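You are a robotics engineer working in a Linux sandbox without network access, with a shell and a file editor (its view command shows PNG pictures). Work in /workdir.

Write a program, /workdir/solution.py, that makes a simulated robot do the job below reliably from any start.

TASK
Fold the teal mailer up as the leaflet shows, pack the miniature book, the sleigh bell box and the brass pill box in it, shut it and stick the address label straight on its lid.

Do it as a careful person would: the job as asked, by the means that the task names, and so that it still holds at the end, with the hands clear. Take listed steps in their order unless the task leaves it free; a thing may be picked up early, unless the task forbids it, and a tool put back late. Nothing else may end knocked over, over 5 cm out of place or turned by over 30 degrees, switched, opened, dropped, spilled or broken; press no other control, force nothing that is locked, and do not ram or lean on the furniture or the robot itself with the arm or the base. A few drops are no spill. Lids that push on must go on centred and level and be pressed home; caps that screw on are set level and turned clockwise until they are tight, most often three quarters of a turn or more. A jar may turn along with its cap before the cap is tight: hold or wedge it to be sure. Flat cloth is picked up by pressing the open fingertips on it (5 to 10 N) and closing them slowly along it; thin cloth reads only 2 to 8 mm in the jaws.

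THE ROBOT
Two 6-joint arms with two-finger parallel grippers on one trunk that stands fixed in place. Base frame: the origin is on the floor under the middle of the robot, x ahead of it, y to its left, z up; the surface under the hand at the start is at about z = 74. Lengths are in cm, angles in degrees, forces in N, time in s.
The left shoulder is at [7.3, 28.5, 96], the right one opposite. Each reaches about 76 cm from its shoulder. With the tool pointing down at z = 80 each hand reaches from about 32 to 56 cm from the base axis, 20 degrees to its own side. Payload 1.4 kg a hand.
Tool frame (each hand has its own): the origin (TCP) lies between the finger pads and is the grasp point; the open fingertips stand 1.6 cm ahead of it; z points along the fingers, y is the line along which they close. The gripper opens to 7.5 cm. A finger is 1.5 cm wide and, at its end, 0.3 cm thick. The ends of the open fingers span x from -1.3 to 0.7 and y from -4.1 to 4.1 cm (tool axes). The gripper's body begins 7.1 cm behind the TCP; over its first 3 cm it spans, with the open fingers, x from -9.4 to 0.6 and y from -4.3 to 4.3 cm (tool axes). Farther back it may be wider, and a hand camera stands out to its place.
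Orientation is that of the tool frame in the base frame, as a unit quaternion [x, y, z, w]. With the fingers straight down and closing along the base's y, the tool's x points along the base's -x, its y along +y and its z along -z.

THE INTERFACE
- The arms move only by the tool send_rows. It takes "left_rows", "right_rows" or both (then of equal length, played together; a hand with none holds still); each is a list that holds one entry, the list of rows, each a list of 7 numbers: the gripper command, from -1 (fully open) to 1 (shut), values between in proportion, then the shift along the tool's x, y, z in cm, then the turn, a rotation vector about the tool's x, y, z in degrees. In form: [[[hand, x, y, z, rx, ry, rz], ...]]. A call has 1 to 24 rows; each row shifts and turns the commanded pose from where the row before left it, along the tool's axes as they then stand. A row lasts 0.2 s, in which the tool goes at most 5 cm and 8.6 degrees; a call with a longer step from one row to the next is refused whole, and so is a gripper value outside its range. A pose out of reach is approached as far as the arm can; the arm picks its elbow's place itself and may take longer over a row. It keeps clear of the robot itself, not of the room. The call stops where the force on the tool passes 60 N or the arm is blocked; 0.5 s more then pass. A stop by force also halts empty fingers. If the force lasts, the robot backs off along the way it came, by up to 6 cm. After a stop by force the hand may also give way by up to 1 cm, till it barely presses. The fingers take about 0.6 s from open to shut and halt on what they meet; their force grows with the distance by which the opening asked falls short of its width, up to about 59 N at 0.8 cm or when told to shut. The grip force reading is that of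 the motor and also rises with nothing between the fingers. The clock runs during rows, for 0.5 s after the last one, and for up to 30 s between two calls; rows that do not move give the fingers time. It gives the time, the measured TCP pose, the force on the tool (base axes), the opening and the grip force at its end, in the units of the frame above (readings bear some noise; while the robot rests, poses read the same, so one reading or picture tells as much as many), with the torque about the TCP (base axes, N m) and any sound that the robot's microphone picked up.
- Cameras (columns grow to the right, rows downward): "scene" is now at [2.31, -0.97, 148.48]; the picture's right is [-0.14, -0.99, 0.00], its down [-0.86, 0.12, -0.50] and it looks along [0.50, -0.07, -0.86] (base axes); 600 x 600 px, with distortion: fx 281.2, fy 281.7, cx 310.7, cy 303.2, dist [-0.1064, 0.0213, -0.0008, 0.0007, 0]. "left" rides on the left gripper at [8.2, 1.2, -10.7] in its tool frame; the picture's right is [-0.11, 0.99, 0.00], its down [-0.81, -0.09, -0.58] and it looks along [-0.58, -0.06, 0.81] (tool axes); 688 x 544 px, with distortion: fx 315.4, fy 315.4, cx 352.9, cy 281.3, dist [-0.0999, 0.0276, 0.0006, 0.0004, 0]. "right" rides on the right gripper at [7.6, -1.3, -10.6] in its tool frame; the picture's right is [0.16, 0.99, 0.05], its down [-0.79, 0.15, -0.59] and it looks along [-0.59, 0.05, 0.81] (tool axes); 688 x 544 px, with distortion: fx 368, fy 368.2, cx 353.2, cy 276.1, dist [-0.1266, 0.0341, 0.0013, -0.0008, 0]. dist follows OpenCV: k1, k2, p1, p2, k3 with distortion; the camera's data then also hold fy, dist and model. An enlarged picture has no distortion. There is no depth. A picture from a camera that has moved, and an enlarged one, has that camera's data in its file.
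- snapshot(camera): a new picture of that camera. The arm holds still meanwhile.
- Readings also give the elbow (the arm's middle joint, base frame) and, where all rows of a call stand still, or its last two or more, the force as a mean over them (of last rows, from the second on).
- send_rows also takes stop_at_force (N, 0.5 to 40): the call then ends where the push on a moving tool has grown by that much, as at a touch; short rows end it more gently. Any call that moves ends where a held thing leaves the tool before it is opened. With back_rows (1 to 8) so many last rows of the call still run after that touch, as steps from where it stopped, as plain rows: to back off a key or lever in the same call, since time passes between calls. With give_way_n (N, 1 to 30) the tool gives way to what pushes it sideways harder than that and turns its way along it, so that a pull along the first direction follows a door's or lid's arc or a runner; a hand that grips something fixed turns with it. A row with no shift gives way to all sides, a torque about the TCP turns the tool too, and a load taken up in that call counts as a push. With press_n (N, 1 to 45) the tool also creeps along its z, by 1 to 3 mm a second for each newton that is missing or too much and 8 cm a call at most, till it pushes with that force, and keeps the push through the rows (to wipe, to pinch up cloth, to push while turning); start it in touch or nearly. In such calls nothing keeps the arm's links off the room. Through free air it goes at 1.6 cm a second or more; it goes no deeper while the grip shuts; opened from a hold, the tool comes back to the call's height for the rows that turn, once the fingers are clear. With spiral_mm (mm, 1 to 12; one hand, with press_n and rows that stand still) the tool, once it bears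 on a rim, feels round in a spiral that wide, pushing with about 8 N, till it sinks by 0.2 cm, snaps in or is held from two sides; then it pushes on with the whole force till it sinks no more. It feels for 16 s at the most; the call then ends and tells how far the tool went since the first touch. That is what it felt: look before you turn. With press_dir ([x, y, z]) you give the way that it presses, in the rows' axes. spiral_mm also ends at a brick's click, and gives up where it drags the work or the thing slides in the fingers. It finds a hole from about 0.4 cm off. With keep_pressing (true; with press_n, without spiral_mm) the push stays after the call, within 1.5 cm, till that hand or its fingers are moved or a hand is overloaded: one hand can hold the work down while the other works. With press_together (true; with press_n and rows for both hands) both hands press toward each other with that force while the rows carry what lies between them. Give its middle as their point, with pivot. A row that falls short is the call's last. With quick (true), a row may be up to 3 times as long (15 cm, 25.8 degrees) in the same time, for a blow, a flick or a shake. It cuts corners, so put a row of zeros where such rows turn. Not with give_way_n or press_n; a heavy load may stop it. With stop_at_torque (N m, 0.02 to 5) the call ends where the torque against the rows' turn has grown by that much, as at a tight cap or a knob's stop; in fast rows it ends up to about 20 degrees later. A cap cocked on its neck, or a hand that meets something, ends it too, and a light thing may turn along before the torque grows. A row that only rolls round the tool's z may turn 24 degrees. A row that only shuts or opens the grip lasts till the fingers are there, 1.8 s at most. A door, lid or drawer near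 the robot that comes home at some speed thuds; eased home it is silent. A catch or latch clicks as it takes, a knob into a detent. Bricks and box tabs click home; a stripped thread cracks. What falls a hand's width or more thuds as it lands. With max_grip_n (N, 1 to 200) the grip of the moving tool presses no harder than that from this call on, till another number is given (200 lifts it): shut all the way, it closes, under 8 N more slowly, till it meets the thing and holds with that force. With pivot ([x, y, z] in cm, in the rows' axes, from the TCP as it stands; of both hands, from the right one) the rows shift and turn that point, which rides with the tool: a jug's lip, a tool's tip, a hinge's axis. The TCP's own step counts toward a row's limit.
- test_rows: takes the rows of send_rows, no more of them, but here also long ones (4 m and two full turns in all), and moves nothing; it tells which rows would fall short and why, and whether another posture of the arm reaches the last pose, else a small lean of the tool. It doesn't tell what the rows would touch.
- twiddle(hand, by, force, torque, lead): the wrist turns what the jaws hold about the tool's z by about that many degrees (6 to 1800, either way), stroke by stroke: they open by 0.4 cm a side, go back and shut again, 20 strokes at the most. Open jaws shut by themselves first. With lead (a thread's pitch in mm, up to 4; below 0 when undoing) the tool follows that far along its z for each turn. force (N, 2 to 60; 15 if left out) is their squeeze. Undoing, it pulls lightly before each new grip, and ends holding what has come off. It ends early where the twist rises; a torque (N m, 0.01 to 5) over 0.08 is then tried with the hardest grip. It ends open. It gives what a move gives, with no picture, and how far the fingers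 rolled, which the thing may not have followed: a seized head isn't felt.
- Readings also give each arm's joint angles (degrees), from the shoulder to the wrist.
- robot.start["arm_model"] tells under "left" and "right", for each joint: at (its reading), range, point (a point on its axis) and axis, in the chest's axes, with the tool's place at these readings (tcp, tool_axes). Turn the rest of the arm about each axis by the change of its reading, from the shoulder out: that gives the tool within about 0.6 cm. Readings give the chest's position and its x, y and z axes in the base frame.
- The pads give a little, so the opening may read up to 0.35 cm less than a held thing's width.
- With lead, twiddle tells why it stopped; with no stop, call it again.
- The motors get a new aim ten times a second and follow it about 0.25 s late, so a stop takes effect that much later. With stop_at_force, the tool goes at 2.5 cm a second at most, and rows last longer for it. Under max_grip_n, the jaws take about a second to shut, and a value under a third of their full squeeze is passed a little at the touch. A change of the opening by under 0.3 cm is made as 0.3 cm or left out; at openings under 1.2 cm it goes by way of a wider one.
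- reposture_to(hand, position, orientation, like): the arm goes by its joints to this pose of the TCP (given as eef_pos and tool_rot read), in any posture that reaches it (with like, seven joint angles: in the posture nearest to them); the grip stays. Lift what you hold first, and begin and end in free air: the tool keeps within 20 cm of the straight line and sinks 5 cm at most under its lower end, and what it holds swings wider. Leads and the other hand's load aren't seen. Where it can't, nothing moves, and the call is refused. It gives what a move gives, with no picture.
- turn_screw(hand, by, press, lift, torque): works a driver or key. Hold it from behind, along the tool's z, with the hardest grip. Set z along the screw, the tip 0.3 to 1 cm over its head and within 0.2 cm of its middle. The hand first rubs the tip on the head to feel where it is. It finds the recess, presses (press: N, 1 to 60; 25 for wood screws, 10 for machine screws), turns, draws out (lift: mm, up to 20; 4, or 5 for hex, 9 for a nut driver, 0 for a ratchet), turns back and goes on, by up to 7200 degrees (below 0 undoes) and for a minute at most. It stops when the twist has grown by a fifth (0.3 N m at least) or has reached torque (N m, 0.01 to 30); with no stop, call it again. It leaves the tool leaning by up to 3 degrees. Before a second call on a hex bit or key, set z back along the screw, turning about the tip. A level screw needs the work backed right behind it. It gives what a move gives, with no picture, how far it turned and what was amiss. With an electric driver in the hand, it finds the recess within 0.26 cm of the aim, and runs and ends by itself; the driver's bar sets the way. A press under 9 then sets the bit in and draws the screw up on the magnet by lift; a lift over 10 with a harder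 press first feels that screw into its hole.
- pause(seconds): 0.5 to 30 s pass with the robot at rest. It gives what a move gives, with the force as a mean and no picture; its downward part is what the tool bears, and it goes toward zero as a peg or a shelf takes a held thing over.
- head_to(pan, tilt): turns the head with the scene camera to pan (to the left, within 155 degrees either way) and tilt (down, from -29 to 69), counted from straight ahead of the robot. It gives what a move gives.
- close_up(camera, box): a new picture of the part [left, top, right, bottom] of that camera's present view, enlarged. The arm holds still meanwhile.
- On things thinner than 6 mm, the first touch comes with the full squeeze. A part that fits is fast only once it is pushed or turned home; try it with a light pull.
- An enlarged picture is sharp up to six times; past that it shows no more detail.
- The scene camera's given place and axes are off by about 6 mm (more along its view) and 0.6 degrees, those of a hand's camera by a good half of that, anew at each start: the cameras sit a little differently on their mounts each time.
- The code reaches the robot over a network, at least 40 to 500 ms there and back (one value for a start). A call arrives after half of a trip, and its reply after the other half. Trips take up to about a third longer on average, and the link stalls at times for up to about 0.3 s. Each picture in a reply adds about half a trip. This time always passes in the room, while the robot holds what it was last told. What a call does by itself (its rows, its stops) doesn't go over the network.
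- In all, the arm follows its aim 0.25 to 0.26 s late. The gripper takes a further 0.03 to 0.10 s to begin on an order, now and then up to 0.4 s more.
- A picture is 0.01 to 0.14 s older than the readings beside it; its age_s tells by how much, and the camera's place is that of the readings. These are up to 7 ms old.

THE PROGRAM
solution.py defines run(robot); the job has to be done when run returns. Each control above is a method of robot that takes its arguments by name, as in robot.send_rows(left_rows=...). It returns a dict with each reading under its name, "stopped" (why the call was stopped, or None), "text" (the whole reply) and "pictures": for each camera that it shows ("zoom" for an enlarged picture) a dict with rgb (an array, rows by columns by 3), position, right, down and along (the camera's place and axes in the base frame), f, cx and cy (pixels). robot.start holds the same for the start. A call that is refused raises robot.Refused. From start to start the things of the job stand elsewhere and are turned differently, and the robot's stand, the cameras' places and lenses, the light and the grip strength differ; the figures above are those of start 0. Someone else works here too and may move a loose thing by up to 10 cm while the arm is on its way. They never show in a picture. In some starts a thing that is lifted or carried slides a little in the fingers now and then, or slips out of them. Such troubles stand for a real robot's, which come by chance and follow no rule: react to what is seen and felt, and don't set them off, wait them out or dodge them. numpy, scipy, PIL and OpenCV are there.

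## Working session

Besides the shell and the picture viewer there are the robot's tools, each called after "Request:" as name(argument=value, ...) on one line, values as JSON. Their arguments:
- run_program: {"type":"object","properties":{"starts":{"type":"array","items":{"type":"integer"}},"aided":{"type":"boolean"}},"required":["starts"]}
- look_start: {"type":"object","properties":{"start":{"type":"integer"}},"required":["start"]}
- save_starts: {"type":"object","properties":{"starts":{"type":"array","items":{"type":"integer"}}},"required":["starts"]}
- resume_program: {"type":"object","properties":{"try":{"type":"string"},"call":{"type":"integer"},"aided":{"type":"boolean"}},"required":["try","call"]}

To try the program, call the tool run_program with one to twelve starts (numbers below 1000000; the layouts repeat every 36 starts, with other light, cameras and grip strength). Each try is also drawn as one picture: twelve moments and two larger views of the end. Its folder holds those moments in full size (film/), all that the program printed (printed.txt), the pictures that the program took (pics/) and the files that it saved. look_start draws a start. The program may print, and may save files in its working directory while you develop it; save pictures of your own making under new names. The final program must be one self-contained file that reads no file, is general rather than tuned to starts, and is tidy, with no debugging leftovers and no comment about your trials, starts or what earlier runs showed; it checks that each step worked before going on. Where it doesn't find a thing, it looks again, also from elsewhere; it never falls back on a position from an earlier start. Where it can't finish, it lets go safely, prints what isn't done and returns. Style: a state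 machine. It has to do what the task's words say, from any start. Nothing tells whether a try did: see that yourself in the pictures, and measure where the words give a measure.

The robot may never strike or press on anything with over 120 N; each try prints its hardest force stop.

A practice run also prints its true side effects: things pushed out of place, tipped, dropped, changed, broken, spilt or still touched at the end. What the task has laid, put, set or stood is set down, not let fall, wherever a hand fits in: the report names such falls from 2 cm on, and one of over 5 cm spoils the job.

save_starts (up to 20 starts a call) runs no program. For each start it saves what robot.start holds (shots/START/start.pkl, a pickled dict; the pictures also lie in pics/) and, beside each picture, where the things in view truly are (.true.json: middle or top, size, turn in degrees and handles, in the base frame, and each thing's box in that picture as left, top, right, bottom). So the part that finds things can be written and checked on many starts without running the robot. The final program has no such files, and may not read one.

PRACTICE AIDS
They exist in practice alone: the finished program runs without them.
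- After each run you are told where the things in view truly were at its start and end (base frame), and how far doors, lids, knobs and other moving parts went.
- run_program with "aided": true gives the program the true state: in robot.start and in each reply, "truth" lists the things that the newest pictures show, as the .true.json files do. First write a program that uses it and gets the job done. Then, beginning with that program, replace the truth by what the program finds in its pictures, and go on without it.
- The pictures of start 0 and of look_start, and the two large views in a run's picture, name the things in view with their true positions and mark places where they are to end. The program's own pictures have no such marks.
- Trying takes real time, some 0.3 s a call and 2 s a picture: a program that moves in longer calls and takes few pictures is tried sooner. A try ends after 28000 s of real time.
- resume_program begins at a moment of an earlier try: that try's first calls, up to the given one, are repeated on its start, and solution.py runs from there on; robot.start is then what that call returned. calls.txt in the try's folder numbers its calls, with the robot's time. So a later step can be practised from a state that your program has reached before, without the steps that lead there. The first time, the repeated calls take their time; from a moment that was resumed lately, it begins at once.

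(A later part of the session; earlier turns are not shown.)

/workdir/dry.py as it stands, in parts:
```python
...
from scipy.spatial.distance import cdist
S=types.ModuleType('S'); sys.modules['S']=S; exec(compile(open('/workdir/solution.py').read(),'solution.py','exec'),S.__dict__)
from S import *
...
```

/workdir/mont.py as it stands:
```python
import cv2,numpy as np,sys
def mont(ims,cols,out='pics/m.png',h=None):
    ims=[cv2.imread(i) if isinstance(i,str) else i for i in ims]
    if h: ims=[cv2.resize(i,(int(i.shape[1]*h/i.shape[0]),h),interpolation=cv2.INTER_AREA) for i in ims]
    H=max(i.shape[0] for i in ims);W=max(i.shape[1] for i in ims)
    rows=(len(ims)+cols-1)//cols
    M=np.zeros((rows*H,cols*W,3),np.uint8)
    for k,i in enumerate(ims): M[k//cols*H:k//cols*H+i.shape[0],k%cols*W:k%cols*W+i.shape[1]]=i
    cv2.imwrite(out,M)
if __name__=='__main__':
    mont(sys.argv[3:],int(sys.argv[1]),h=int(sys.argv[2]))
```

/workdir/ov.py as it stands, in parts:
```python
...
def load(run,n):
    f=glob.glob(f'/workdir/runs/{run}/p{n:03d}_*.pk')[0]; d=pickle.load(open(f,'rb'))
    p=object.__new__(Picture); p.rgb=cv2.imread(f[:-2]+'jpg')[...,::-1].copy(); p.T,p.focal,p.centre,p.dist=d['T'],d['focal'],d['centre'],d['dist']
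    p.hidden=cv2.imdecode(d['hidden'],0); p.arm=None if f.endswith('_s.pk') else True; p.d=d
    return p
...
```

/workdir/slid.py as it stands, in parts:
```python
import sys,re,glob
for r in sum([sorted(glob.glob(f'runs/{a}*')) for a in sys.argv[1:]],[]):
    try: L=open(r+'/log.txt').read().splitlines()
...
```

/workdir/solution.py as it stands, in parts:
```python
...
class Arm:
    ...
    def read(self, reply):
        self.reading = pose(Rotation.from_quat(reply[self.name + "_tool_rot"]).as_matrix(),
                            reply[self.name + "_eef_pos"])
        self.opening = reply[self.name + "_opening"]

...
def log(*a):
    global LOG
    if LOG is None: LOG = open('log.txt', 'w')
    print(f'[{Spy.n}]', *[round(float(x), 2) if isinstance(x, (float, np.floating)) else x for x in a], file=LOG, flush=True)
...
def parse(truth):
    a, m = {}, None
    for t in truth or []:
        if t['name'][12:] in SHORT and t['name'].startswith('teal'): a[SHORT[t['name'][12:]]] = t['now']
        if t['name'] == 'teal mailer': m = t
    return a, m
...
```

View /workdir/pics/m.png

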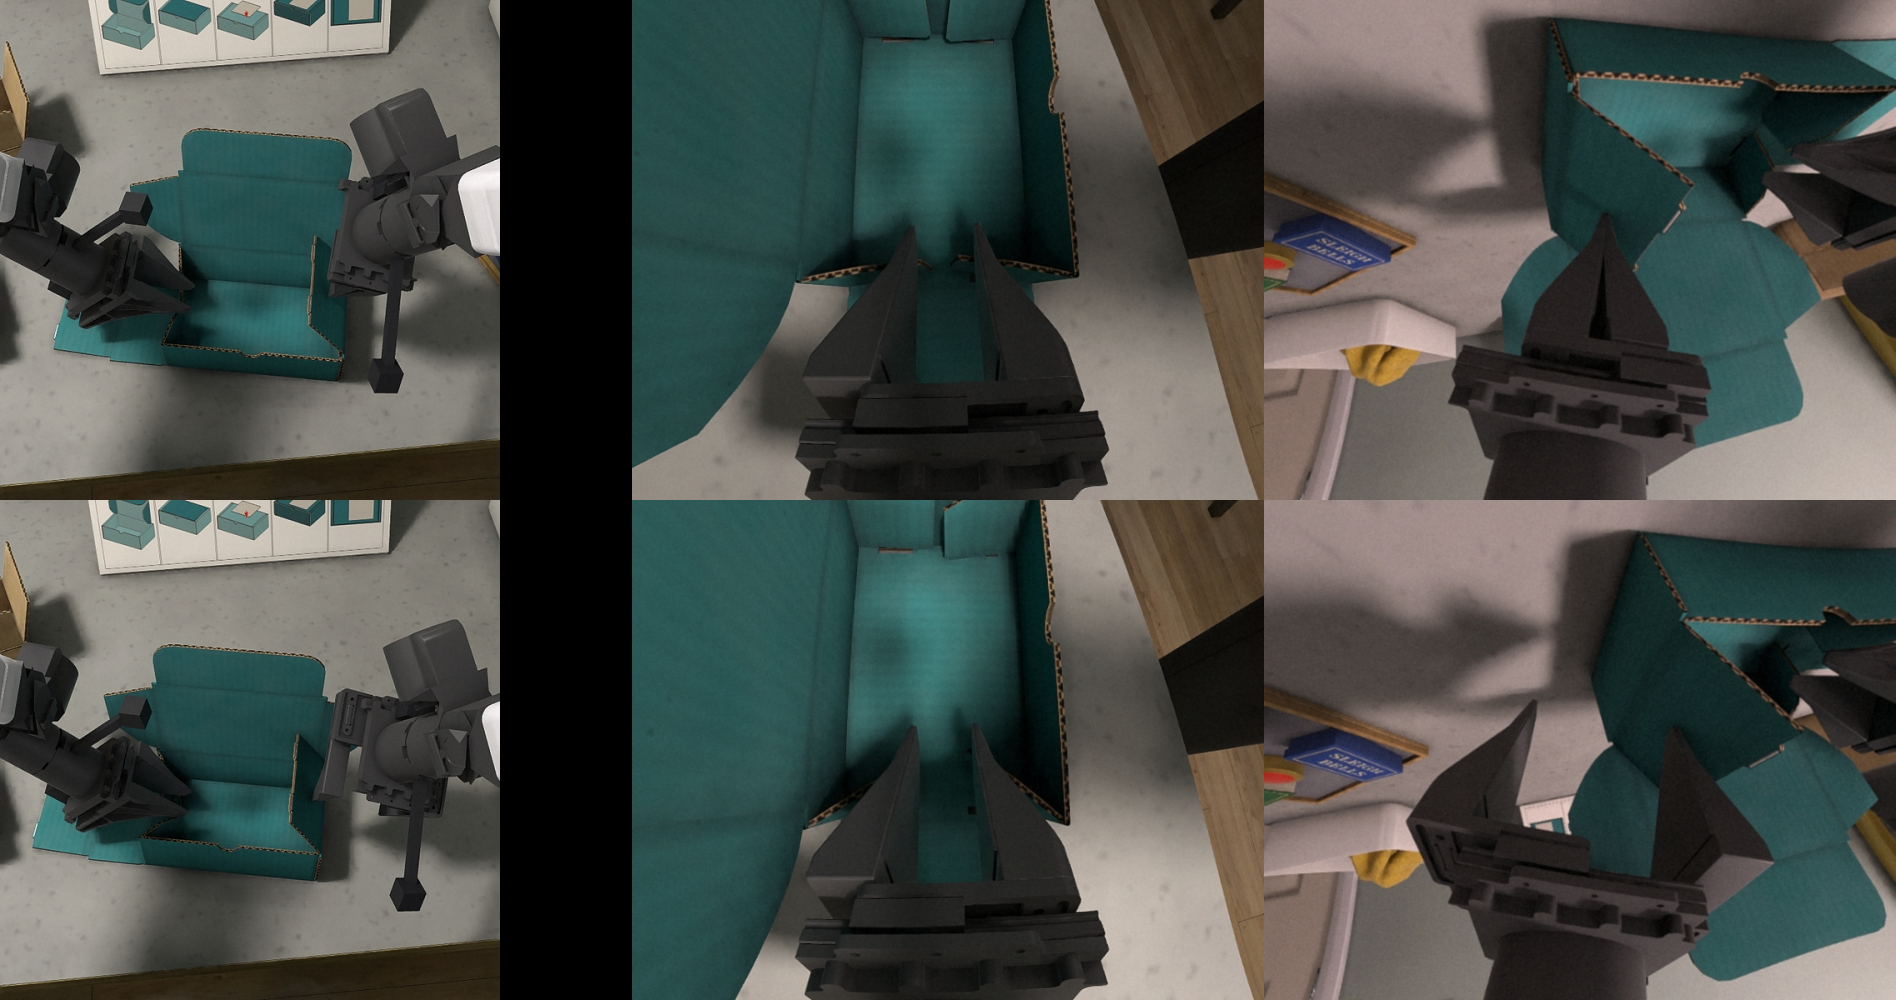

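```bash
cd /workdir && for s in 26 33; do echo == $s; grep -A32 -m1 "STATE roll the right" runs/122_start$s/log.txt | grep "fine[0-9]\|pressed\|follow\|squeez" | sed 's/  */ /g' | cut -c1-200 | sed -n '1,2p;7,18p'; done; echo == 138; grep  "STATE roll the right\|clicks\|TROUBLE\|squeezed\|pressed\|palm" runs/122_start138/log.txt | sed 's/  */ /g' | cut -c1-170 | head -32
```

```text
== 26
[319] pressed 17 0.0 front=82 back=81 FEl=99 @40.1,-1.9,-91 | [-7.6 -0.1 5.7] [ -0.7 -0.1 -16. ] 3.86
[325] pressed 25 -0.3 back=85 @40.1,-1.9,-91 | [-7.8 -0.5 4.8] [ -2.4 -0.2 -22.3] 2.98
[349] fine4 Tr=3 Wr=3 @40.1,-1.9,-91 | [ 9.6 -0.4 10.4] [-0.6 -0.3 0.1] 0.0 | [-7.8 -0.5 4.9] [ -1.4 0.2 -22.7] 2.98
[353] fine5 Tr=27 Ir=13 Wr=3 @40.1,-1.9,-91 | [ 7.4 -0.4 9.6] [-2.7 -0.1 -0.6] 0.0 | [-7.8 -0.5 4.9] [ -1.2 0.3 -22.8] 2.98
[357] fine0 Tr=50 Ir=12 FEr=98 Wr=3 @40.1,-1.9,-92 | [ 9.1 -0.2 7.7] [-0. -0.4 -2.3] 7.49 | [-7.7 -0.5 5. ] [ -1.6 0.1 -23.4] 2.98
[361] fine0 Or=81 Tr=73 Ir=12 Wr=3 @40.1,-1.9,-92 | [ 9.7 -0.2 6.3] [ 0.3 -0.3 -3.4] 7.49 | [-7.7 -0.5 5. ] [ -1.8 0.1 -23.4] 2.98
[365] fine1 Or=72 Ir=12 Wr=3 @40.1,-1.9,-92 | [10.5 -0.2 5. ] [ 0.4 -0.3 -3.4] 7.49 | [-7.7 -0.4 5.1] [ -2.2 -0. -23.4] 2.95
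[369] fine2 Or=78 Tr=68 Ir=45 BEr=98 Wr=3 @40.1,-1.9,-92 | [ 9.1 -0.4 5.5] [-1.2 -1.2 -1.3] 3.67 | [-7.6 -0.5 5.2] [ -1.4 0.1 -23.7] 2.93
[376] fine0 FEl=97 Or=84 Tr=33 BEr=99 Wr=3 @40.0,-1.9,-92 | [ 8.8 -0.4 5.3] [-1.8 -0.2 -4.7] 3.0 | [-7.6 -0.4 5.1] [ -1.6 0.1 -23.7] 2.9
[380] fine1 FEl=97 Tr=62 Ir=69 Wr=3 @40.0,-1.9,-92 | [ 8.6 -0.4 4.9] [-1.7 0.1 -3.8] 2.93 | [-7.6 -0.5 5.2] [ -1.5 0.2 -23.8] 2.95
[384] fine2 FEl=97 Tr=72 Ir=68 Wr=3 @40.0,-1.9,-92 | [ 8.2 -0.4 4.3] [-1.3 -0. -2.4] 2.93 | [-7.6 -0.5 5.2] [ -1.5 0.2 -23.8] 2.95
[390] fine0 FEl=97 Tr=77 Ir=71 @40.0,-1.9,-92 | [ 8.1 -0.3 3.1] [-0.9 0.2 -1.8] 3.24 | [-7.6 -0.5 5.2] [ -1.5 0.2 -23.8] 2.95
[394] fine1 FEl=97 Tr=81 Ir=78 @40.0,-1.9,-92 | [ 8.5 -0.4 0.8] [ 0.6 -0.7 -0.9] 3.55 | [-7.6 -0.5 5.2] [ -2.4 0.2 -23.9] 2.98
[398] fine2 FEl=97 Tr=81 Ir=78 @40.0,-1.9,-92 | [ 8.5 -0.4 0.8] [ 0.6 -0.7 -0.9] 3.55 | [-7.6 -0.5 5.2] [ -2.4 0.2 -23.9] 2.98
== 33
[335] pressed 17 0.0 front=85 back=80 FEl=104 FEr=99 @40.8,0.0,-93 | [-7.6 -0.5 5.5] [ -1.2 -0.6 -15.7] 3.6
[341] pressed 24 -0.5 back=84 FEl=103 @40.5,0.4,-96 | [-7.7 -0.4 5.1] [ -3.1 -0.8 -21.3] 3.04
[365] fine4 FEl=104 Tr=4 Ir=3 FEr=99 Wr=3 @40.5,0.4,-96 | [ 9.5 -0.2 10.4] [-0.5 -0.2 0.6] 0.0 | [-7.4 -0.5 5.2] [ -2.6 -0.9 -21.7] 3.04
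[369] fine5 FEl=104 Tr=27 Ir=13 FEr=99 Wr=3 @40.5,0.4,-96 | [ 7.4 -0.2 9.6] [-1.9 -0.5 0.2] 0.0 | [-7.3 -0.4 5.2] [ -2.6 -0.9 -21.6] 3.04
[373] fine0 FEl=109 BEl=99 Tr=48 Ir=12 FEr=100 Wr=3 @40.4,0.8,-97 | [ 8.8 -0.1 7.8] [ 1.3 -0.5 -1.4] 7.49 | [-7.4 -0.5 5.1] [ -2.5 -0.8 -22. ] 3.04
[377] fine0 FEl=109 BEl=99 Or=86 Tr=68 Ir=11 FEr=100 Wr=3 @40.4,0.8,-97 | [ 9.4 -0.1 6.1] [ 2.4 -1. -0.7] 7.49 | [-7.4 -0.4 5.1] [ -2.8 -0.8 -22. ] 3.04
[381] fine1 FEl=109 BEl=99 Or=74 Ir=11 FEr=100 Wr=3 @40.4,0.8,-97 | [10.3 -0.2 4.9] [ 2. -1.3 -1.1] 7.49 | [-7.4 -0.4 5.1] [ -3.1 -0.8 -22. ] 3.04
[385] fine2 FEl=110 BEl=99 Or=81 Ir=11 FEr=100 BEr=98 Wr=3 @40.4,0.8,-97 | [ 8.6 -0.4 5.7] [ 0.3 -1.2 -0.9] 3.5 | [-7.3 -0.5 5.1] [ -2.4 -0.8 -21.9] 3.01
[389] followed | [ 8.7 -0.1 5.7] [-0.5 -1.5 -1.2] 3.46 | [-7. -0.5 5.1] [ -1.9 -0.9 -22.1] 3.04
[394] fine0 FEl=116 BEl=104 Ir=12 FEr=100 BEr=110 Wr=3 @40.3,1.0,-97 | [ 8.4 -0.1 5.6] [-0.7 -0.3 -4.4] 3.15 | [-6.8 -0.5 5. ] [ -2.5 -1. -21.9] 3.04
[398] fine1 FEl=127 BEl=112 Ir=10 FEr=99 BEr=117 @40.4,1.6,-97 | [ 7.5 -0.2 5.6] [-0.5 0.6 -5. ] 3.01 | [-6.8 -0.6 4.8] [ -3.1 -1.1 -21.5] 3.11
[402] fine2 FEl=128 BEl=110 Ir=10 FEr=103 BEr=117 @40.4,1.7,-97 | [ 7.4 -0.1 5.8] [-2.3 2.8 -9.7] 2.94 | [-6.9 -0.7 4.7] [ -2.9 -1.1 -21.3] 2.83
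[408] fine0 FEl=134 BEl=110 Ir=11 FEr=104 BEr=116 @41.6,2.4,-90 | [6.6 1.6 5.7] [ -2.5 1.9 -11. ] 3.22 | [-7. -0.7 4.7] [ -2.5 -1.1 -21.4] 2.83
[412] fine1 FEl=136 BEl=113 Ir=14 FEr=104 BEr=114 @42.5,3.2,-84 | [5.9 3. 5.6] [ -2.1 3.1 -18.1] 3.5 | [-7.3 -0.5 4.6] [ -2.1 -1. -22.1] 2.83
== 138
[458] STATE roll the right side over 
[465] pressed 17 0.0 front=83 back=78 @43.1,16.1,-89 | [-8. -0.3 5.6] [ 1.6 0.6 -16.7] 3.86
[471] pressed 26 0.2 back=84 @43.1,16.1,-89 | [-8. -0.4 5.2] [ 2.2 0.6 -26.1] 3.08
[477] pressed 26 0.4 back=85 @43.1,16.1,-89 | [-7.9 -0.4 4.9] [ 3.2 0.9 -26.4] 2.6
[559] squeezed FEl=107 BEl=103 Tr=76 Ir=105 @43.1,16.1,-89 | [ 9. -0.5 1.1] [ 0.5 0.6 -1. ] 0.9
[568] palm [ 9.2 -4.6 5.3] FEl=97 Tr=80 Ir=100 @43.1,16.1,-89 | [ 9.2 1.9 -0.6] [ 1.4 6.5 -23.3] 0.87
[575] palm [ 9.3 -4.4 5.2] @43.1,16.1,-89 | [ 9.2 2. -0.7] [ 1.7 6.3 -22.4] 1.03
[582] palm [ 9.3 -4.4 5.3] @43.1,16.1,-89 | [ 9.2 2. -0.7] [ 1.6 6.4 -22.6] 0.97
[589] palm [ 9.3 -4.4 5.3] @43.1,16.1,-89 | [ 9.1 1.9 -0.6] [ 1.4 7.5 -23. ] 0.92
[596] palm [ 9.2 -4.5 5.3] @43.1,16.1,-89 | [ 9.2 2. -0.5] [ 1. 6.3 -23.4] 0.9
[603] palm [ 9.3 -4.2 5.5] @43.1,16.1,-89 | [ 9.1 2.3 -0.4] [ 1.3 6.6 -22.9] 1.03
[610] palm [ 9.3 -4.3 5.4] @43.1,16.1,-89 | [ 9.2 2.1 -0.5] [ 1.3 6.8 -23.1] 1.06
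[617] palm [ 9.2 -4.3 5.5] @43.0,16.0,-90 | [ 9.2 2.1 -0.5] [ 1.2 7.4 -23. ] 0.9
[624] clicks 0
[632] STATE roll the right side over 1
[639] pressed 17 0.0 @43.0,16.0,-90 | [-7.9 -0.2 5.6] [ -0.1 -0.4 -15.7] 4.49
[705] squeezed @42.9,15.7,-90 | [ 9.5 -0.9 0.7] [ 1.3 0.5 -0. ] 0.9
[713] palm [ 9.4 -4.3 5.3] @42.9,15.7,-90 | [ 9.6 2.2 -0.5] [ 0.8 5.9 -23.1] 0.94
[722] palm [ 9.4 -4.2 5.3] @43.0,15.8,-90 | [ 9.5 2.2 -0.7] [ 1.3 6.7 -22.3] 0.87
[729] palm [ 9.5 -4.4 5.2] @43.0,15.8,-90 | [ 9.5 2. -0.7] [ 1.1 6.6 -22.7] 0.97
[736] palm [ 9.5 -4.4 5.2] @43.0,15.8,-90 | [ 9.5 1.9 -0.8] [ 1.4 7.1 -22.4] 0.92
[743] palm [ 9.4 -4.5 5.2] @43.0,15.8,-90 | [ 9.5 1.9 -0.8] [ 1. 6.7 -22.8] 0.9
[750] palm [ 9.5 -4.3 5.2] @43.0,15.8,-90 | [ 9.5 2.1 -0.8] [ 1.5 6.7 -22.2] 0.99
[757] palm [ 9.6 -4.3 5.2] @43.0,15.8,-90 | [ 9.6 2. -0.8] [ 1.2 7. -22.5] 0.99
[764] palm [ 9.5 -4.3 5.2] @42.9,15.8,-90 | [ 9.6 2. -0.8] [ 1.3 6.9 -22.3] 0.92
[771] clicks 0
[779] STATE roll the right side over 2
[786] pressed 17 0.0 @42.9,15.8,-90 | [-8. -0.2 5.6] [ 0.7 0.1 -16.4] 4.49
[852] squeezed @42.8,15.4,-91 tilt1 | [ 9.4 -0.9 0.7] [ 0.9 0.6 -0.3] 0.9
[860] palm [ 9.6 -4.3 5.4] @42.8,15.4,-91 | [ 9.6 2. -0.6] [ 1.1 7.4 -23.2] 0.9
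[867] palm [ 9.6 -4.2 5.3] @42.8,15.4,-91 | [ 9.7 2.2 -0.7] [ 1.1 6.8 -22.5] 1.08
[874] palm [ 9.5 -4.2 5.4] @42.8,15.4,-91 | [ 9.6 2.2 -0.4] [ 0.9 6.7 -23.3] 0.99
```

```bash
cd /workdir && R=runs/122_start138; sed -n '/^\[559\]/,/^\[575\]/p;/^\[617\]/,/^\[639\]/p' $R/log.txt | sed 's/  */ /g' | cut -c1-220; grep "camera\|blank\|touch" $R/log.txt | head -8| cut -c1-200; ls $R | grep "p56[0-9].*jpg" | tr '\n' ' '; grep -h "palm \|leaned" runs/122_start{26,7,12,13}/log.txt | sed 's/  */ /g' | cut -c1-160
```

```text
[559] squeezed FEl=107 BEl=103 Tr=76 Ir=105 @43.1,16.1,-89 | [ 9. -0.5 1.1] [ 0.5 0.6 -1. ] 0.9
[562] TEXT ['stopped in row 6 (right hand): the held thing left the tool; the commanded pose is now the measured one']
[565] leaned 0.88 FEl=97 Tr=79 Ir=102 @43.1,16.1,-89 | [8.7 2.8 1.5] [-0.1 0.1 -0.8] 0.87
[568] palm [ 9.2 -4.6 5.3] FEl=97 Tr=80 Ir=100 @43.1,16.1,-89 | [ 9.2 1.9 -0.6] [ 1.4 6.5 -23.3] 0.87
[572] leaned 0.88 Tr=83 Ir=98 @43.1,16.1,-89 | [8.9 2.8 1. ] [ 0.9 2.5 -6.9] 1.06
[575] palm [ 9.3 -4.4 5.2] @43.1,16.1,-89 | [ 9.2 2. -0.7] [ 1.7 6.3 -22.4] 1.03
[617] palm [ 9.2 -4.3 5.5] @43.0,16.0,-90 | [ 9.2 2.1 -0.5] [ 1.2 7.4 -23. ] 0.9
[620] anchor right [ 27.58 -46.97 102.85]
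[621] anchored [ 27.37 -46.96 102.75]
[623] anchor left [ 27.68 47.45 103.42]
[624] anchored [ 27.53 47.35 103.2 ]
[624] clicks 0
[625] LOOK [43.3 16. ] -89.5 Or=86 Tr=2 Ir=88 379/489 Or:0/1 | true @43.0,16.0,-90
[626] STATE fold the left ears in 
[627] LOOK [43.4 16. ] -89.6 FEl=98 BEl=89 387/492 | true @43.0,16.0,-90
[628] STATE make room for the right side 
[629] LOOK [43.4 16.1] -89.6 384/493 | true @43.0,16.0,-90
[629] goal [43. 15.] -90.0
[630] STATE bend the right side up 
[631] LOOK [43.4 16. ] -89.6 Or=86 Tr=2 Ir=84 400/482 Or:0/1 | true @43.0,16.0,-90
[632] STATE roll the right side over 1
[633] LOOK [43.4 16. ] -89.6 FEl=98 BEl=88 FEr=84 BEr=81 379/492 FEr:2/7 | true @43.0,16.0,-90
[634] LOOK [43.4 16. ] -89.5 front=89 back=91 383/491 back:0/6 | true @43.0,16.0,-90
[639] pressed 17 0.0 @43.0,16.0,-90 | [-7.9 -0.2 5.6] [ -0.1 -0.4 -15.7] 4.49
[0] STATE find the blank 
[6] blank [46.18 16.02 74.94] -76.05 417 423.0  @46.1,16.1,-76
[39] 10 camera [ 0.39  0.16 -0.46] zeros [-0.1 -0.1  0.4  0.8  0.6 -1.4]
[73] 10 camera [ 0.32 -0.16 -0.05] zeros [ 0.5  3.3 -6.  10.1  0.8 -1.7]
[76] STATE lay the blank ready 
[80] touch [-0.08 -0.13]
[177] STATE lay the blank ready 
[181] touch [-0.09 -0.21]
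p564_s.jpg p565_r.jpg p567_s.jpg p568_r.jpg [412] leaned 0.88 Tr=78 Ir=101 Wr=3 @39.9,-2.0,-93 | [9.6 3.2 1.9] [ 0.1 0.9 -1.3] 1.08
[415] palm [ 9.9 -4.2 6.1] @39.9,-2.0,-93 | [10. 2.3 0.2] [ 0.5 11. -29.7] 0.98
[419] leaned 0.88 FEl=120 BEl=119 Tr=62 Ir=117 @39.2,-0.9,-91 | [9.1 2.6 1.5] [ 1.1 1.3 -0.6] 0.94
[422] palm [ 9.6 -4.4 6.4] FEl=120 BEl=119 Tr=71 Ir=109 @39.2,-0.9,-91 | [9.6 2. 0.5] [ -0.2 14.9 -35.4] 0.94
[426] leaned 0.88 FEl=120 BEl=119 Tr=82 Ir=98 @39.3,-0.9,-91 | [9.1 2.9 1.2] [ 0.2 6.4 -12.1] 0.97
[429] palm [ 9.7 -4.2 6.1] FEl=120 BEl=119 @39.3,-0.9,-91 | [9.6 2.3 0.3] [ 0.3 11.2 -30.8] 0.97
[431] leaned 0.88 BEl=61 Tr=69 Ir=111 @42.7,-2.6,-88 tilt1 | [9.2 2.7 1.5] [ 0.6 1.6 -0.9] 0.92
[434] palm [ 9.5 -4.5 6. ] BEl=61 Tr=71 Ir=109 @42.7,-2.6,-88 | [ 9.3 1.8 -0. ] [ 0.6 12.7 -30.5] 0.92
[438] leaned 0.88 BEl=61 Tr=70 Ir=108 @42.7,-2.6,-88 | [9. 2.7 1.1] [ 0.4 7.1 -11.7] 1.2
[441] palm [ 9.5 -4.4 6. ] BEl=61 Tr=69 Ir=109 @42.7,-2.6,-88 | [9.3 1.9 0. ] [ 0.8 12.3 -30. ] 1.03
[447] leaned 0.95 BEl=80 Tr=73 Ir=107 @42.7,-2.6,-88 tilt1 | [9.2 3.1 1.6] [ 0.8 -0.1 0.4] 0.85
[450] palm [ 9.4 -4.3 6. ] BEl=80 Tr=74 Ir=106 @42.7,-2.6,-88 | [9.3 2. 0. ] [ 0.6 11.7 -29.3] 0.85
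[454] leaned 0.8 BEl=80 @42.7,-2.6,-88 | [9.2 2.7 0.8] [ 0.3 7.3 -14.9] 0.97
[457] palm [ 9.5 -4.4 5.8] BEl=80 @42.7,-2.6,-88 | [ 9.3 2. -0.2] [ 0.9 10.3 -27.7] 0.92
[414] leaned 0.88 FEl=97 Tr=82 Ir=99 @39.6,10.6,-90 | [9.2 3.3 1.5] [-0.3 0.4 -1.1] 0.86
[417] palm [ 9.6 -4.1 5.7] FEl=97 Tr=82 Ir=99 @39.6,10.6,-90 | [ 9.6 2.4 -0.1] [ 0.7 6.8 -24. ] 0.86
```

```bash
cd /workdir && cat > fr.py <<'EOF'
import sys,re,glob,pickle,runpy,os
G=runpy.run_path('solution.py'); parse=G['parse']
rows=[]
for r in sum([sorted(glob.glob(f'runs/{a}*')) for a in sys.argv[1:]],[]):
    try: T=open(r+'/log.txt').read()
    except: continue
    for blk in re.split(r'(?=\[\d+\] STATE)',T):
        if 'STATE roll the right' not in blk[:40]: continue
        pr=re.findall(r'\[(\d+)\] pressed (\d+).*?(\S+)\n',blk)
        if not pr: continue
        n=int(pr[-1][0]); f=[p for k in (n,n-1,n+1) for p in glob.glob(f'{r}/p{k:03d}_s.pk')]
        a={}
        for k in range(n-1,n+4):
            for p in glob.glob(f'{r}/p{k:03d}_*.pk'): a.update(parse(pickle.load(open(p,'rb'))['truth'])[0])
        if 'front' not in a or 'back' not in a: continue
        palms=len(re.findall(r'\] palm ',blk)); ck=re.findall(r'clicks (\d)',blk); tr=re.findall(r'TROUBLE \[.*?\] (.*)',blk)
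        sq=re.findall(r'squeezed (.*?)@',blk)
        g=lambda k:a.get(k,0)
        rows.append((min(a['front'],a['back']),f"{r[5:].replace('start','')}/{blk[:60].split('over')[1].split(chr(10))[0].strip() or 0} f{a['front']:.0f} b{a['back']:.0f} r{g(('front ear',1)):.0f},{g(('back ear',1)):.0f} n{len(pr)} p{palms} c{ck[0] if ck else tr[0][-9:] if tr else '?'}"))
print('; '.join(t for _,t in sorted(rows)))
EOF
python3 fr.py 11 122
```

```text
111_30/0 f86 b56 r0,80 n1 p0 cd upright; 119_7/0 f68 b92 r0,0 n1 p0 cd upright; 119_13/0 f89 b77 r0,93 n4 p0 cd upright; 117_33/2 f85 b80 r0,0 n1 p0 cd upright; 110_20/0 f88 b82 r0,0 n4 p4 c2; 119_2/0 f90 b83 r100,0 n3 p8 c0; 116_26/1 f86 b83 r0,0 n1 p0 cd upright; 122_13/0 f86 b83 r0,0 n2 p1 c2; 115_13/0 f85 b83 r0,0 n2 p1 c2; 118_20/0 f87 b84 r0,0 n2 p1 c2; 119_25/0 f90 b84 r0,0 n3 p8 c0; 117_1/0 f85 b84 r0,0 n2 p2 c2; 119_11/0 f85 b84 r0,0 n2 p3 c2; 119_13/1 f86 b84 r0,0 n2 p1 c2; 116_61/0 f89 b84 r0,0 n2 p3 c2; 117_20/0 f90 b84 r0,0 n3 p3 c2; 118_28/0 f85 b84 r0,0 n2 p1 c2; 118_31/0 f86 b84 r0,0 n2 p4 c2; 117_34/0 f85 b84 r0,0 n2 p1 cof reach); 122_25/0 f88 b84 r0,0 n2 p2 c2; 122_33/0 f87 b84 r0,0 n2 p0 croll over; 116_17/0 f87 b84 r0,0 n2 p1 c2; 122_7/0 f86 b84 r0,0 n2 p2 c2; 118_34/0 f85 b84 r0,0 n3 p1 c2; 115_0/0 f85 b84 r0,0 n2 p1 c2; 115_1/0 f89 b84 r0,0 n3 p3 c0; 116_22/0 f87 b84 r0,0 n2 p3 c2; 122_137/0 f86 b84 r0,0 n2 p0 croll over; 118_33/1 f87 b84 r0,0 n2 p1 c2; 118_5/0 f85 b84 r0,0 n2 p4 c2; 115_11/0 f86 b85 r0,0 n2 p1 c2; 118_2/0 f86 b85 r0,0 n2 p1 c2; 116_14/0 f88 b85 r0,0 n2 p1 c2; 117_14/0 f87 b85 r0,0 n2 p2 c2; 119_12/0 f85 b85 r0,0 n2 p0 croll over; 122_62/0 f86 b85 r0,0 n2 p1 c2; 115_1/3 f87 b85 r0,0 n2 p3 c0; 122_137/2 f87 b85 r0,0 n2 p0 croll over; 122_33/1 f90 b85 r0,0 n2 p1 c2; 117_27/0 f85 b85 r0,0 n2 p2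 c2; 117_32/0 f88 b85 r0,0 n2 p0 cd upright; 111_30/1 f86 b85 r0,0 n2 p0 c2; 115_31/0 f87 b85 r0,0 n2 p1 c2; 117_33/0 f88 b85 r0,0 n2 p5 c0; 118_1/0 f87 b85 r0,0 n2 p2 c2; 116_23/0 f86 b85 r0,0 n2 p4 c2; 119_7/1 f85 b87 r0,0 n2 p3 c2; 122_26/0 f87 b85 r0,0 n2 p1 c2; 116_26/0 f89 b85 r0,0 n2 p4 cured one); 116_26/3 f89 b85 r0,0 n1 p3 c2; 118_33/0 f87 b85 r0,0 n2 p0 cd upright; 122_2/0 f87 b85 r0,0 n2 p1 c2; 115_16/0 f88 b85 r0,0 n2 p3 c0; 116_24/0 f87 b85 r0,0 n2 p1 c2; 117_28/0 f87 b85 r0,0 n2 p1 c2; 118_19/0 f87 b85 r0,0 n2 p1 c2; 119_0/0 f87 b85 r0,0 n2 p2 c2; 122_137/1 f87 b85 r0,0 n2 p0 croll over; 122_137/3 f88 b85 r0,0 n2 p0 croll over; 115_21/0 f85 b85 r0,0 n2 p1 c2; 115_5/0 f88 b85 r0,0 n2 p3 c0; 116_18/0 f86 b85 r0,0 n2 p2 c2; 119_26/0 f86 b85 r0,0 n2 p6 c2; 122_12/0 f85 b87 r0,0 n2 p4 c2; 122_138/0 f90 b85 r0,0 n3 p8 c0; 115_16/3 f86 b86 r0,0 n2 p3 c0; 117_8/0 f87 b86 r0,0 n2 p1 c2; 118_4/0 f87 b86 r0,0 n2 p1 c2; 111_9/0 f87 b86 r0,0 n2 p0 c2; 115_1/1 f88 b86 r0,0 n2 p3 c0; 115_27/1 f86 b86 r0,0 n2 p0 croll over; 118_12/0 f86 b86 r0,0 n2 p5 c0; 119_10/0 f86 b87 r0,0 n2 p2 c2; 119_25/1 f88 b86 r0,0 n2 p1 c2; 115_27/2 f86 b86 r0,0 n2 p0 croll over; 116_12/0 f86 b86 r0,0 n2 p4 c0; 116_4/0 f86 b86 r0,0 n2 p1 c2; 117_26/0 f87 b86 r0,0 n2 p0 croll over; 122_137/3 f88 b86 r0,0 n2 p0 croll over; 115_5/3 f87 b86 r0,0 n2 p3 c0; 118_12/1 f86 b86 r0,0 n2 p4 c2; 122_137/3 f88 b86 r0,0 n2 p0 croll over; 115_1/2 f90 b86 r0,0 n2 p3 c0; 115_19/0 f86 b86 r0,0 n2 p3 c2; 111_34/1 f86 b87 r0,0 n2 p3 c2; 115_5/2 f87 b86 r0,0 n2 p3 c0; 117_12/0 f86 b86 r0,0 n2 p1 c2; 111_34/0 f86 b88 r0,0 n3 p3 c0; 118_26/0 f87 b86 r0,0 n2 p4 cured one); 119_12/1 f86 b88 r0,0 n2 p3 c2; 115_27/0 f87 b86 r0,0 n3 p0 croll over; 119_16/0 f86 b86 r0,0 n2 p3 c2; 115_16/1 f88 b86 r0,0 n1 p3 c0; 116_12/1 f86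 b88 r0,0 n2 p4 c0; 116_12/2 f87 b86 r0,0 n2 p4 c0; 117_32/1 f88 b86 r0,0 n2 p1 c2; 115_16/2 f88 b87 r0,0 n2 p3 c0; 115_27/3 f87 b87 r0,0 n2 p0 croll over; 116_12/3 f87 b87 r0,0 n2 p4 c0; 119_2/1 f88 b87 r0,0 n2 p1 c2; 113_7/0 f87 b87 r0,0 n3 p1 c2; 117_46/0 f87 b87 r0,0 n3 p2 c2; 115_5/1 f88 b88 r0,0 n2 p3 c0; 119_9/0 f90 b88 r0,0 n3 p1 c2; 117_33/3 f91 b88 r0,0 n2 p0 cd upright; 122_138/2 f90 b88 r0,0 n1 p8 c0; 117_34/1 f91 b88 r0,0 n1 p5 c0; 117_34/2 f91 b88 r0,0 n1 p5 c0; 122_138/3 f91 b88 r0,0 n1 p8 c0; 122_138/3 f89 b88 r0,0 n1 p8 c0; 122_138/1 f90 b89 r0,0 n1 p8 c0; 122_138/3 f89 b89 r0,0 n1 p8 c0; 111_7/0 f92 b91 r97,0 n4 p3 crom sight
```

```bash
cd /workdir && for r in 119_start2 119_start25 118_start12 117_start33; do echo == $r; grep "palm \|TEXT.*click" runs/$r/log.txt | sed 's/  */ /g; s/@.*|/|/; s/W[rl]=[-0-9]* //g' | cut -c7-130 | head -10; done
```

```text
== 119_start2
palm [ 9.8 -4.5 6.3] Tr=71 Ir=109 | [9.9 1.8 0.3] [ -1. 16. -35.9] 0.84
palm [ 9.8 -4.2 6.3] Tr=69 Ir=110 | [9.8 2.2 0.4] [ -0.8 14.4 -34.2] 1.08
palm [ 9.8 -4.2 6.3] Tr=70 Ir=109 | [9.9 2.3 0.4] [ -0.8 13.3 -32.8] 1.05
palm [ 9.7 -4.2 6.2] FEl=82 Tr=70 Ir=107 | [9.7 2.2 0.3] [ -0.5 13.2 -32.3] 1.21
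palm [ 9.8 -4.2 6.2] FEl=81 Tr=71 Ir=109 | [9.9 2.2 0.3] [ -0.6 12.9 -32.2] 0.93
palm [ 9.8 -4.1 6.2] FEl=80 Tr=69 Ir=109 | [9.8 2.4 0.3] [ -0.4 12.4 -31.3] 1.02
palm [ 9.8 -4.1 6.2] FEl=80 Tr=69 Ir=110 | [9.8 2.3 0.3] [ -0.5 12.3 -31.6] 1.05
palm [ 9.9 -4.2 6.3] FEl=79 Tr=70 Ir=110 | [9.8 2.2 0.3] [ -0.5 13.6 -32.9] 0.87
TEXT ['heard: click, click', 'stopped in row 11 (right hand): the held thing left the tool; the commanded pose is now the me
palm [ 9.6 -4.2 6.1] Tr=82 Ir=98 | [9.6 2.2 0.2] [ -0.2 11.4 -30.5] 0.87
== 119_start25
palm [ 9.7 -4.4 6.2] FEl=106 BEl=103 Tr=71 Ir=109 | [9.8 1.9 0.1] [ -0.4 12.6 -30.3] 0.9
palm [ 9.7 -4.2 6.2] FEl=106 BEl=103 Tr=71 Ir=109 | [9.8 2.2 0.2] [ -0.3 11.6 -29.5] 0.92
palm [ 9.6 -4.2 6.2] FEl=107 BEl=104 Tr=71 Ir=109 | [9.7 2.3 0.3] [ -0.4 10.9 -29.1] 0.94
palm [ 9.6 -4.1 6.1] FEl=107 BEl=104 Tr=70 Ir=110 | [9.7 2.3 0.3] [ -0.4 10.6 -28.8] 0.89
palm [ 9.6 -4. 6.2] FEl=108 BEl=104 Tr=69 Ir=111 | [9.7 2.5 0.3] [ -0.3 10.1 -28.3] 0.85
palm [ 9.6 -4.1 6.2] FEl=108 BEl=104 Tr=69 Ir=109 | [9.6 2.4 0.3] [ -0.3 10.5 -28.5] 1.0
palm [ 9.7 -4.1 6.2] Tr=71 Ir=108 | [9.7 2.3 0.3] [ 0.1 10.4 -28.7] 0.94
palm [ 9.7 -4.1 6.1] Tr=70 Ir=110 | [9.7 2.3 0.3] [ -0. 10.6 -28.5] 0.85
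TEXT ['heard: click, click', 'stopped in row 8 (right hand): the held thing left the tool; the commanded pose is now the mea
palm [ 9.6 -4.2 6. ] Tr=80 Ir=100 | [9.7 2.3 0.3] [ -0.1 9.2 -28.4] 0.85
== 118_start12
palm [ 9.6 -4.8 6.1] BEl=81 Tr=69 Ir=111 | [ 9.5 1.4 -0. ] [ 0.3 15.7 -33.6] 0.85
palm [ 9.4 -4.8 6.1] BEl=80 Tr=71 Ir=104 | [ 9.3 1.4 -0. ] [ 0.5 15.1 -33. ] 1.36
palm [ 9.6 -4.7 6.1] BEl=78 Tr=70 Ir=110 | [9.5 1.5 0. ] [ 0.3 14.8 -32.9] 0.92
palm [ 9.5 -4.4 6. ] BEl=77 Tr=70 Ir=109 | [9.5 2. 0.2] [ 0.3 12.1 -30.4] 1.13
palm [ 9.6 -4.4 6.1] BEl=76 Tr=69 Ir=111 | [9.5 2. 0.1] [ 0.4 12.3 -30.3] 0.9
palm [ 9.6 -4.7 6.1] Tr=70 Ir=110 | [9.5 1.5 0. ] [ 0.3 15.5 -33.5] 0.85
palm [ 9.6 -4.4 6.1] Tr=70 Ir=109 | [9.5 2. 0.2] [ 0.4 12.7 -30.8] 1.03
palm [ 9.6 -4.3 6.1] Tr=71 Ir=109 | [9.6 2. 0.2] [ 0.2 12.7 -30.7] 0.9
TEXT ['heard: click, click']
palm [ 9.6 -4.4 5.9] | [ 9.6 2. -0. ] [ 0.5 10.8 -28.8] 1.08
== 117_start33
palm [ 9.1 -4.1 6.3] FEl=121 BEl=113 Tr=70 Ir=110 | [9. 2.4 0.5] [ -0. 10.8 -29.3] 0.91
palm [ 9.3 -4. 6.2] FEl=98 Tr=70 Ir=109 | [9.2 2.5 0.4] [ 0.4 10.2 -28.5] 0.98
palm [ 9.6 -4.1 6.3] Tr=70 Ir=110 | [9.6 2.4 0.5] [ -0.1 11.2 -30.2] 0.88
palm [ 9.8 -3.9 6.2] BEl=82 Tr=69 Ir=109 | [9.8 2.7 0.6] [ 0. 9.6 -29.2] 1.05
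palm [ 9.8 -4. 6.3] BEl=82 Tr=70 Ir=110 | [9.9 2.6 0.5] [ -0.2 10.6 -29.8] 0.88
```

```bash
cd /workdir && R=runs/122_start138 && python3 mont.py 3 520 $R/p616_s.jpg $R/p617_r.jpg $R/p625_s.jpg; ls $R | grep "p6[34][0-9]_l.jpg"; sed -n 1,60p src/c_model.py | grep -n "=\|(" | head -50 | cut -c1-150
```

```text
p639_l.jpg
p641_l.jpg
p646_l.jpg
6:CARD = 0.3
7:HALF_LONG, HALF_WIDE, HIGH = 9.82, 5.9, 6.31
8:EAR_X, WING_X, WING, ROLL = 9.49, 8.72, 5.33, 0.67
9:LID_Y, TUCK_Y = 12.23, 23.66
12:def mirrored(points, sx=1, sy=1):
13:    return [(sx * x, sy * y) for x, y in points]
16:def cut_pattern():
18:    def across(points):
19:        return points + mirrored(points, sx=-1)[::-1]
21:    def along(points):
22:        return points + mirrored(points, sy=-1)[::-1]
24:    top, inner = HALF_LONG + HIGH, HALF_LONG + HIGH + ROLL
25:    ear = [(EAR_X, 6.3), (14.5, 6.3), (14.9, 6.7), (14.9, 10.4), (12.42, 11.76), (EAR_X, 11.93)]
26:    wing = [(WING_X, 12.47), (9.55, 12.6), (10.4, 12.97), (11.2, 13.55), (12.1, 14.45), (13.05, 15.7),
27:            (14.05, 17.27), (14.05, 21.1), (WING_X, 22.95)]
28:    panels = {
29:        "floor": (None, (0, 0), Y, across([(HALF_LONG, -HALF_WIDE), (HALF_LONG, HALF_WIDE)])),
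30:        "front": ("floor", (0, -HALF_WIDE), -Y,
31:                  across([(0.3, -11.1), (0.85, -11.5), (1.05, -12.14), (EAR_X, -12.14), (EAR_X, -HALF_WIDE)])),
32:        "back": ("floor", (0, HALF_WIDE), Y, across([(EAR_X, HALF_WIDE), (EAR_X, LID_Y)])),
33:        "lid": ("back", (0, LID_Y), Y, across([(WING_X, LID_Y), (WING_X, TUCK_Y)])),
34:        "tuck": ("lid", (0, TUCK_Y), Y,
35:                 across([(8.22, TUCK_Y), (8.22, 26.95), (8.04, 27.87), (7.52, 28.65), (6.74, 29.17), (5.82, 29.35)])),
37:    for s in (-1, 1):
38:        panels["outer", s] = ("floor", (s * HALF_LONG, 0), s * X,
39:                              mirrored(along([(HALF_LONG, HALF_WIDE), (10.4, 6.05), (top, 6.05)]), s))
40:        panels["top", s] = (("outer", s), (s * top, 0), s * X, mirrored(along([(top, 5.63), (inner, 5.61)]), s))
41:        panels["inner", s] = (("top", s), (s * inner, 0), s * X, mirrored(along([(inner, 5.61), (22.8, 5.33)]), s))
42:        panels["front ear", s] = ("front", (s * EAR_X, 0), s * X, mirrored(ear, s, -1))
43:        panels["back ear", s] = ("back", (s * EAR_X, 0), s * X, mirrored(ear, s))
44:        panels["wing", s] = ("lid", (s * WING_X, 0), s * X, mirrored(wing, s))
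48:PANELS = cut_pattern()
49:SLOTS = [mirrored([(8.88, 1.86), (9.36, 1.86), (9.36, 4.33), (8.88, 4.33)], sx, sy)
50:         for sx in (-1, 1) for sy in (-1, 1)]
53:def folded(angles):
55:    places = {}
56:    for name, (parent, crease, outward, _) in PANELS.items():
57:        places[name] = np.eye(4) if parent is None else places[parent] @ about(
58:            np.array([*crease, CARD / 2]), (outward[1], -outward[0], 0), angles.get(name, 0.0))
```

View /workdir/pics/m.png

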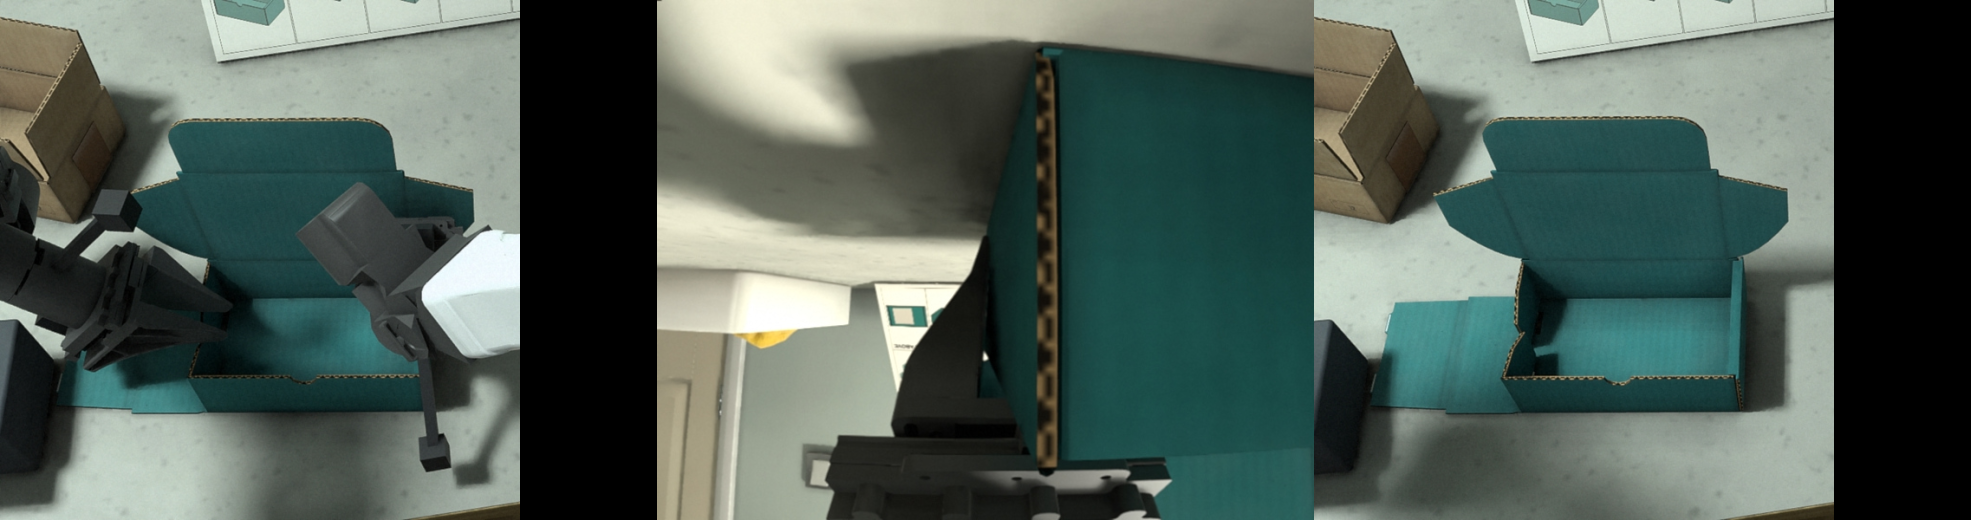

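```bash
cd /workdir && for f in runs/1[012]*/log.txt; do grep -A1 "clicks [01]" $f | grep LOOK | sed "s/  */ /g; s/@.*//; s/W[rl]=[-0-9]* //g; s/[FB]E[rl]=[-0-9]* //g; s/.*LOOK \[[^]]*\] [-0-9.]* /${f:5:11} /"; done | cut -c1-120 | tail -32; grep -n "def track_mailer" -A42 src/e_vision.py
```

```text
116_start12 Or=51 Tr=47 Ir=66 241/497 | true Tr=29 Ir=81 
116_start12 Or=51 Tr=55 Ir=64 259/523 | true Or=52 Tr=35 Ir=81 
116_start12 Or=52 Tr=44 Ir=76 226/497 | true Or=52 Tr=35 Ir=81 
116_start12 Or=52 Tr=44 Ir=76 231/508 | true Tr=35 Ir=81 
116_start24 Ol=52 Tl=88 Il=10 430/516 | true Tl=38 Il=65 Tr=81 
116_start26 Ol=68 Tl=80 Il=30 369/482 Il:10/27 | true 
117_start33 Or=23 Tr=68 Ir=84 193/574 Or:1/15 | true Or=51 Tr=47 Ir=64 
117_start34 Or=90 Tr=16 Ir=108 435/477 | true 
117_start34 Or=92 Tr=1 Ir=108 426/481 Or:1/3 | true 
118_start12 Or=52 Tr=50 Ir=63 250/512 | true Or=51 Tr=42 Ir=67 
119_start25 Or=52 Tr=51 Ir=67 242/506 | true 
122_start13 Or=86 Tr=2 Ir=88 379/489 Or:0/1 | true 
122_start13 Or=85 Tr=11 Ir=84 372/495 Or:0/1 Tr:0/1 Ir:17/50 | true 
122_start13 Or=92 Tr=64 Ir=12 377/473 Tr:0/2 | true 
122_start13 Or=92 Tr=64 Ir=12 373/464 Or:1/3 Tr:0/2 | true 
122_start13 Or=92 Tr=76 Ir=4 362/491 Tr:0/4 Ir:0/16 | true 
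122_start13 Or=87 Tr=7 Ir=96 373/454 Or:0/1 | true 
235:def track_mailer(mailer, pictures, slide, ranges):
236-    """Finds the mailer anew after it slid by up to so many cm and creases moved within (low, high) ranges."""
237-    cameras = [(0.15, 0.4) if picture.arm else (0.02, 0.02) for picture in pictures]
238-
239-    def steady(unknown):
240-        return ~np.any([carried_by(name) for name in unknown] + [np.zeros(len(NAMES), bool)], axis=0)
241-
242-    for reach in (slide, slide / 3):
243-        search_place(mailer, pictures[0], reach, steady(ranges))
244-    fit_mailer(mailer, pictures, min(slide, 0.5), {}, cameras, (0.5, 0.3), steady(ranges))
245-    unknown = sorted(ranges, key=NAMES.index)
246-    for k, name in enumerate(unknown):
247-        using, (low, high) = carried_by(name) & steady(unknown[k + 1:]), ranges[name]
248-        mailer.angles[name] = max(np.arange(low, high + 1, 2.0 if using.sum() > 3 else 4.0),
249-                                  key=lambda angle: agreement(mailer.places({name: angle}), pictures, using, 0.35))
250-    loose = {name: 6.0 if name in ranges else 1.5 for name in NAMES[1:]}
251-    return fit_mailer(mailer, pictures, min(slide, 0.3), loose, cameras, (0.5, 0.3, 0.2, 0.2))[:2]
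252-
253-
254-# ---- Finding fingertips and things -----------------------------------------------------------------------------------
255-
256-TIP_CORNER = np.array([0.62, 3.88, 1.6])
257-
258-
259-def sight_fingertips(arm, pictures):
260-    """The camera's place on the hand, from the open fingertips' dark outlines against the table."""
261-    lens, rays = pictures[0], []
262-    for side in (-1, 1):
263-        corner = TIP_CORNER * [1, side, 1]
264-        tip, root = lens.pixels(apply(inv(arm.mount()), [corner, corner + [0.1, 0.1 * side, -1.6]]))
265-        along, steps = unit(root - tip), np.arange(-36, 36, 0.25)
266-        spots = tip + steps[:, None, None] * along + steps[None, :, None] * [along[1], -along[0]]
267-        patches = sorted((sample(np.float32(picture.rgb[..., 1]), spots) for picture in pictures),
268-                         key=lambda patch: np.percentile(patch[:200], 15))
269-        patch = np.percentile(patches[-4:], 75, axis=0)
270-        dark = patch < (np.median(patch[:200]) + np.percentile(patch[-20:], 10)) / 2
271-        _, parts = cv2.connectedComponents(dark.astype(np.uint8))
272-        finger = parts == np.bincount(parts[-1][dark[-1]], minlength=1).argmax()
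273-        row = finger.any(1).argmax()
274-        if not 0 < row < len(steps) - 30:
275-            raise Trouble(f"the {arm.name} fingertips do not show in their camera")
276-        ray = lens.rays(spots[row, int(np.flatnonzero(finger[row + 6]).mean())])[0]
277-        rays.append(unit(arm.mount()[:3, :3] @ lens.T[:3, :3].T @ ray))sed: -e expression #1, char 108: unknown option to 's'
sed: -e expression #1, char 108: unknown option to 's'
sed: -e expression #1, char 108: unknown option to 's'
sed: -e expression #1, char 108: unknown option to 's'
sed: -e expression #1, char 108: unknown option to 's'
sed: -e expression #1, char 108: unknown option to 's'
sed: -e expression #1, char 108: unknown option to 's'
sed: -e expression #1, char 108: unknown option to 's'
sed: -e expression #1, char 108: unknown option to 's'
sed: -e expression #1, char 108: unknown option to 's'
sed: -e expression #1, char 108: unknown option to 's'
sed: -e expression #1, char 108: unknown option to 's'
sed: -e expression #1, char 108: unknown option to 's'
sed: -e expression #1, char 108: unknown option to 's'
sed: -e expression #1, char 108: unknown option to 's'
sed: -e expression #1, char 108: unknown option to 's'
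sed: -e expression #1, char 108: unknown option to 's'
sed: -e expression #1, char 108: unknown option to 's'
sed: -e expression #1, char 108: unknown option to 's'
sed: -e expression #1, char 108: unknown option to 's'
sed: -e expression #1, char 108: unknown option to 's'
sed: -e expression #1, char 108: unknown option to 's'
sed: -e expression #1, char 108: unknown option to 's'
sed: -e expression #1, char 108: unknown option to 's'
sed: -e expression #1, char 108: unknown option to 's'
sed: -e expression #1, char 108: unknown option to 's'
sed: -e expression #1, char 108: unknown option to 's'
sed: -e expression #1, char 108: unknown option to 's'
sed: -e expression #1, char 108: unknown option to 's'
sed: -e expression #1, char 108: unknown option to 's'
```

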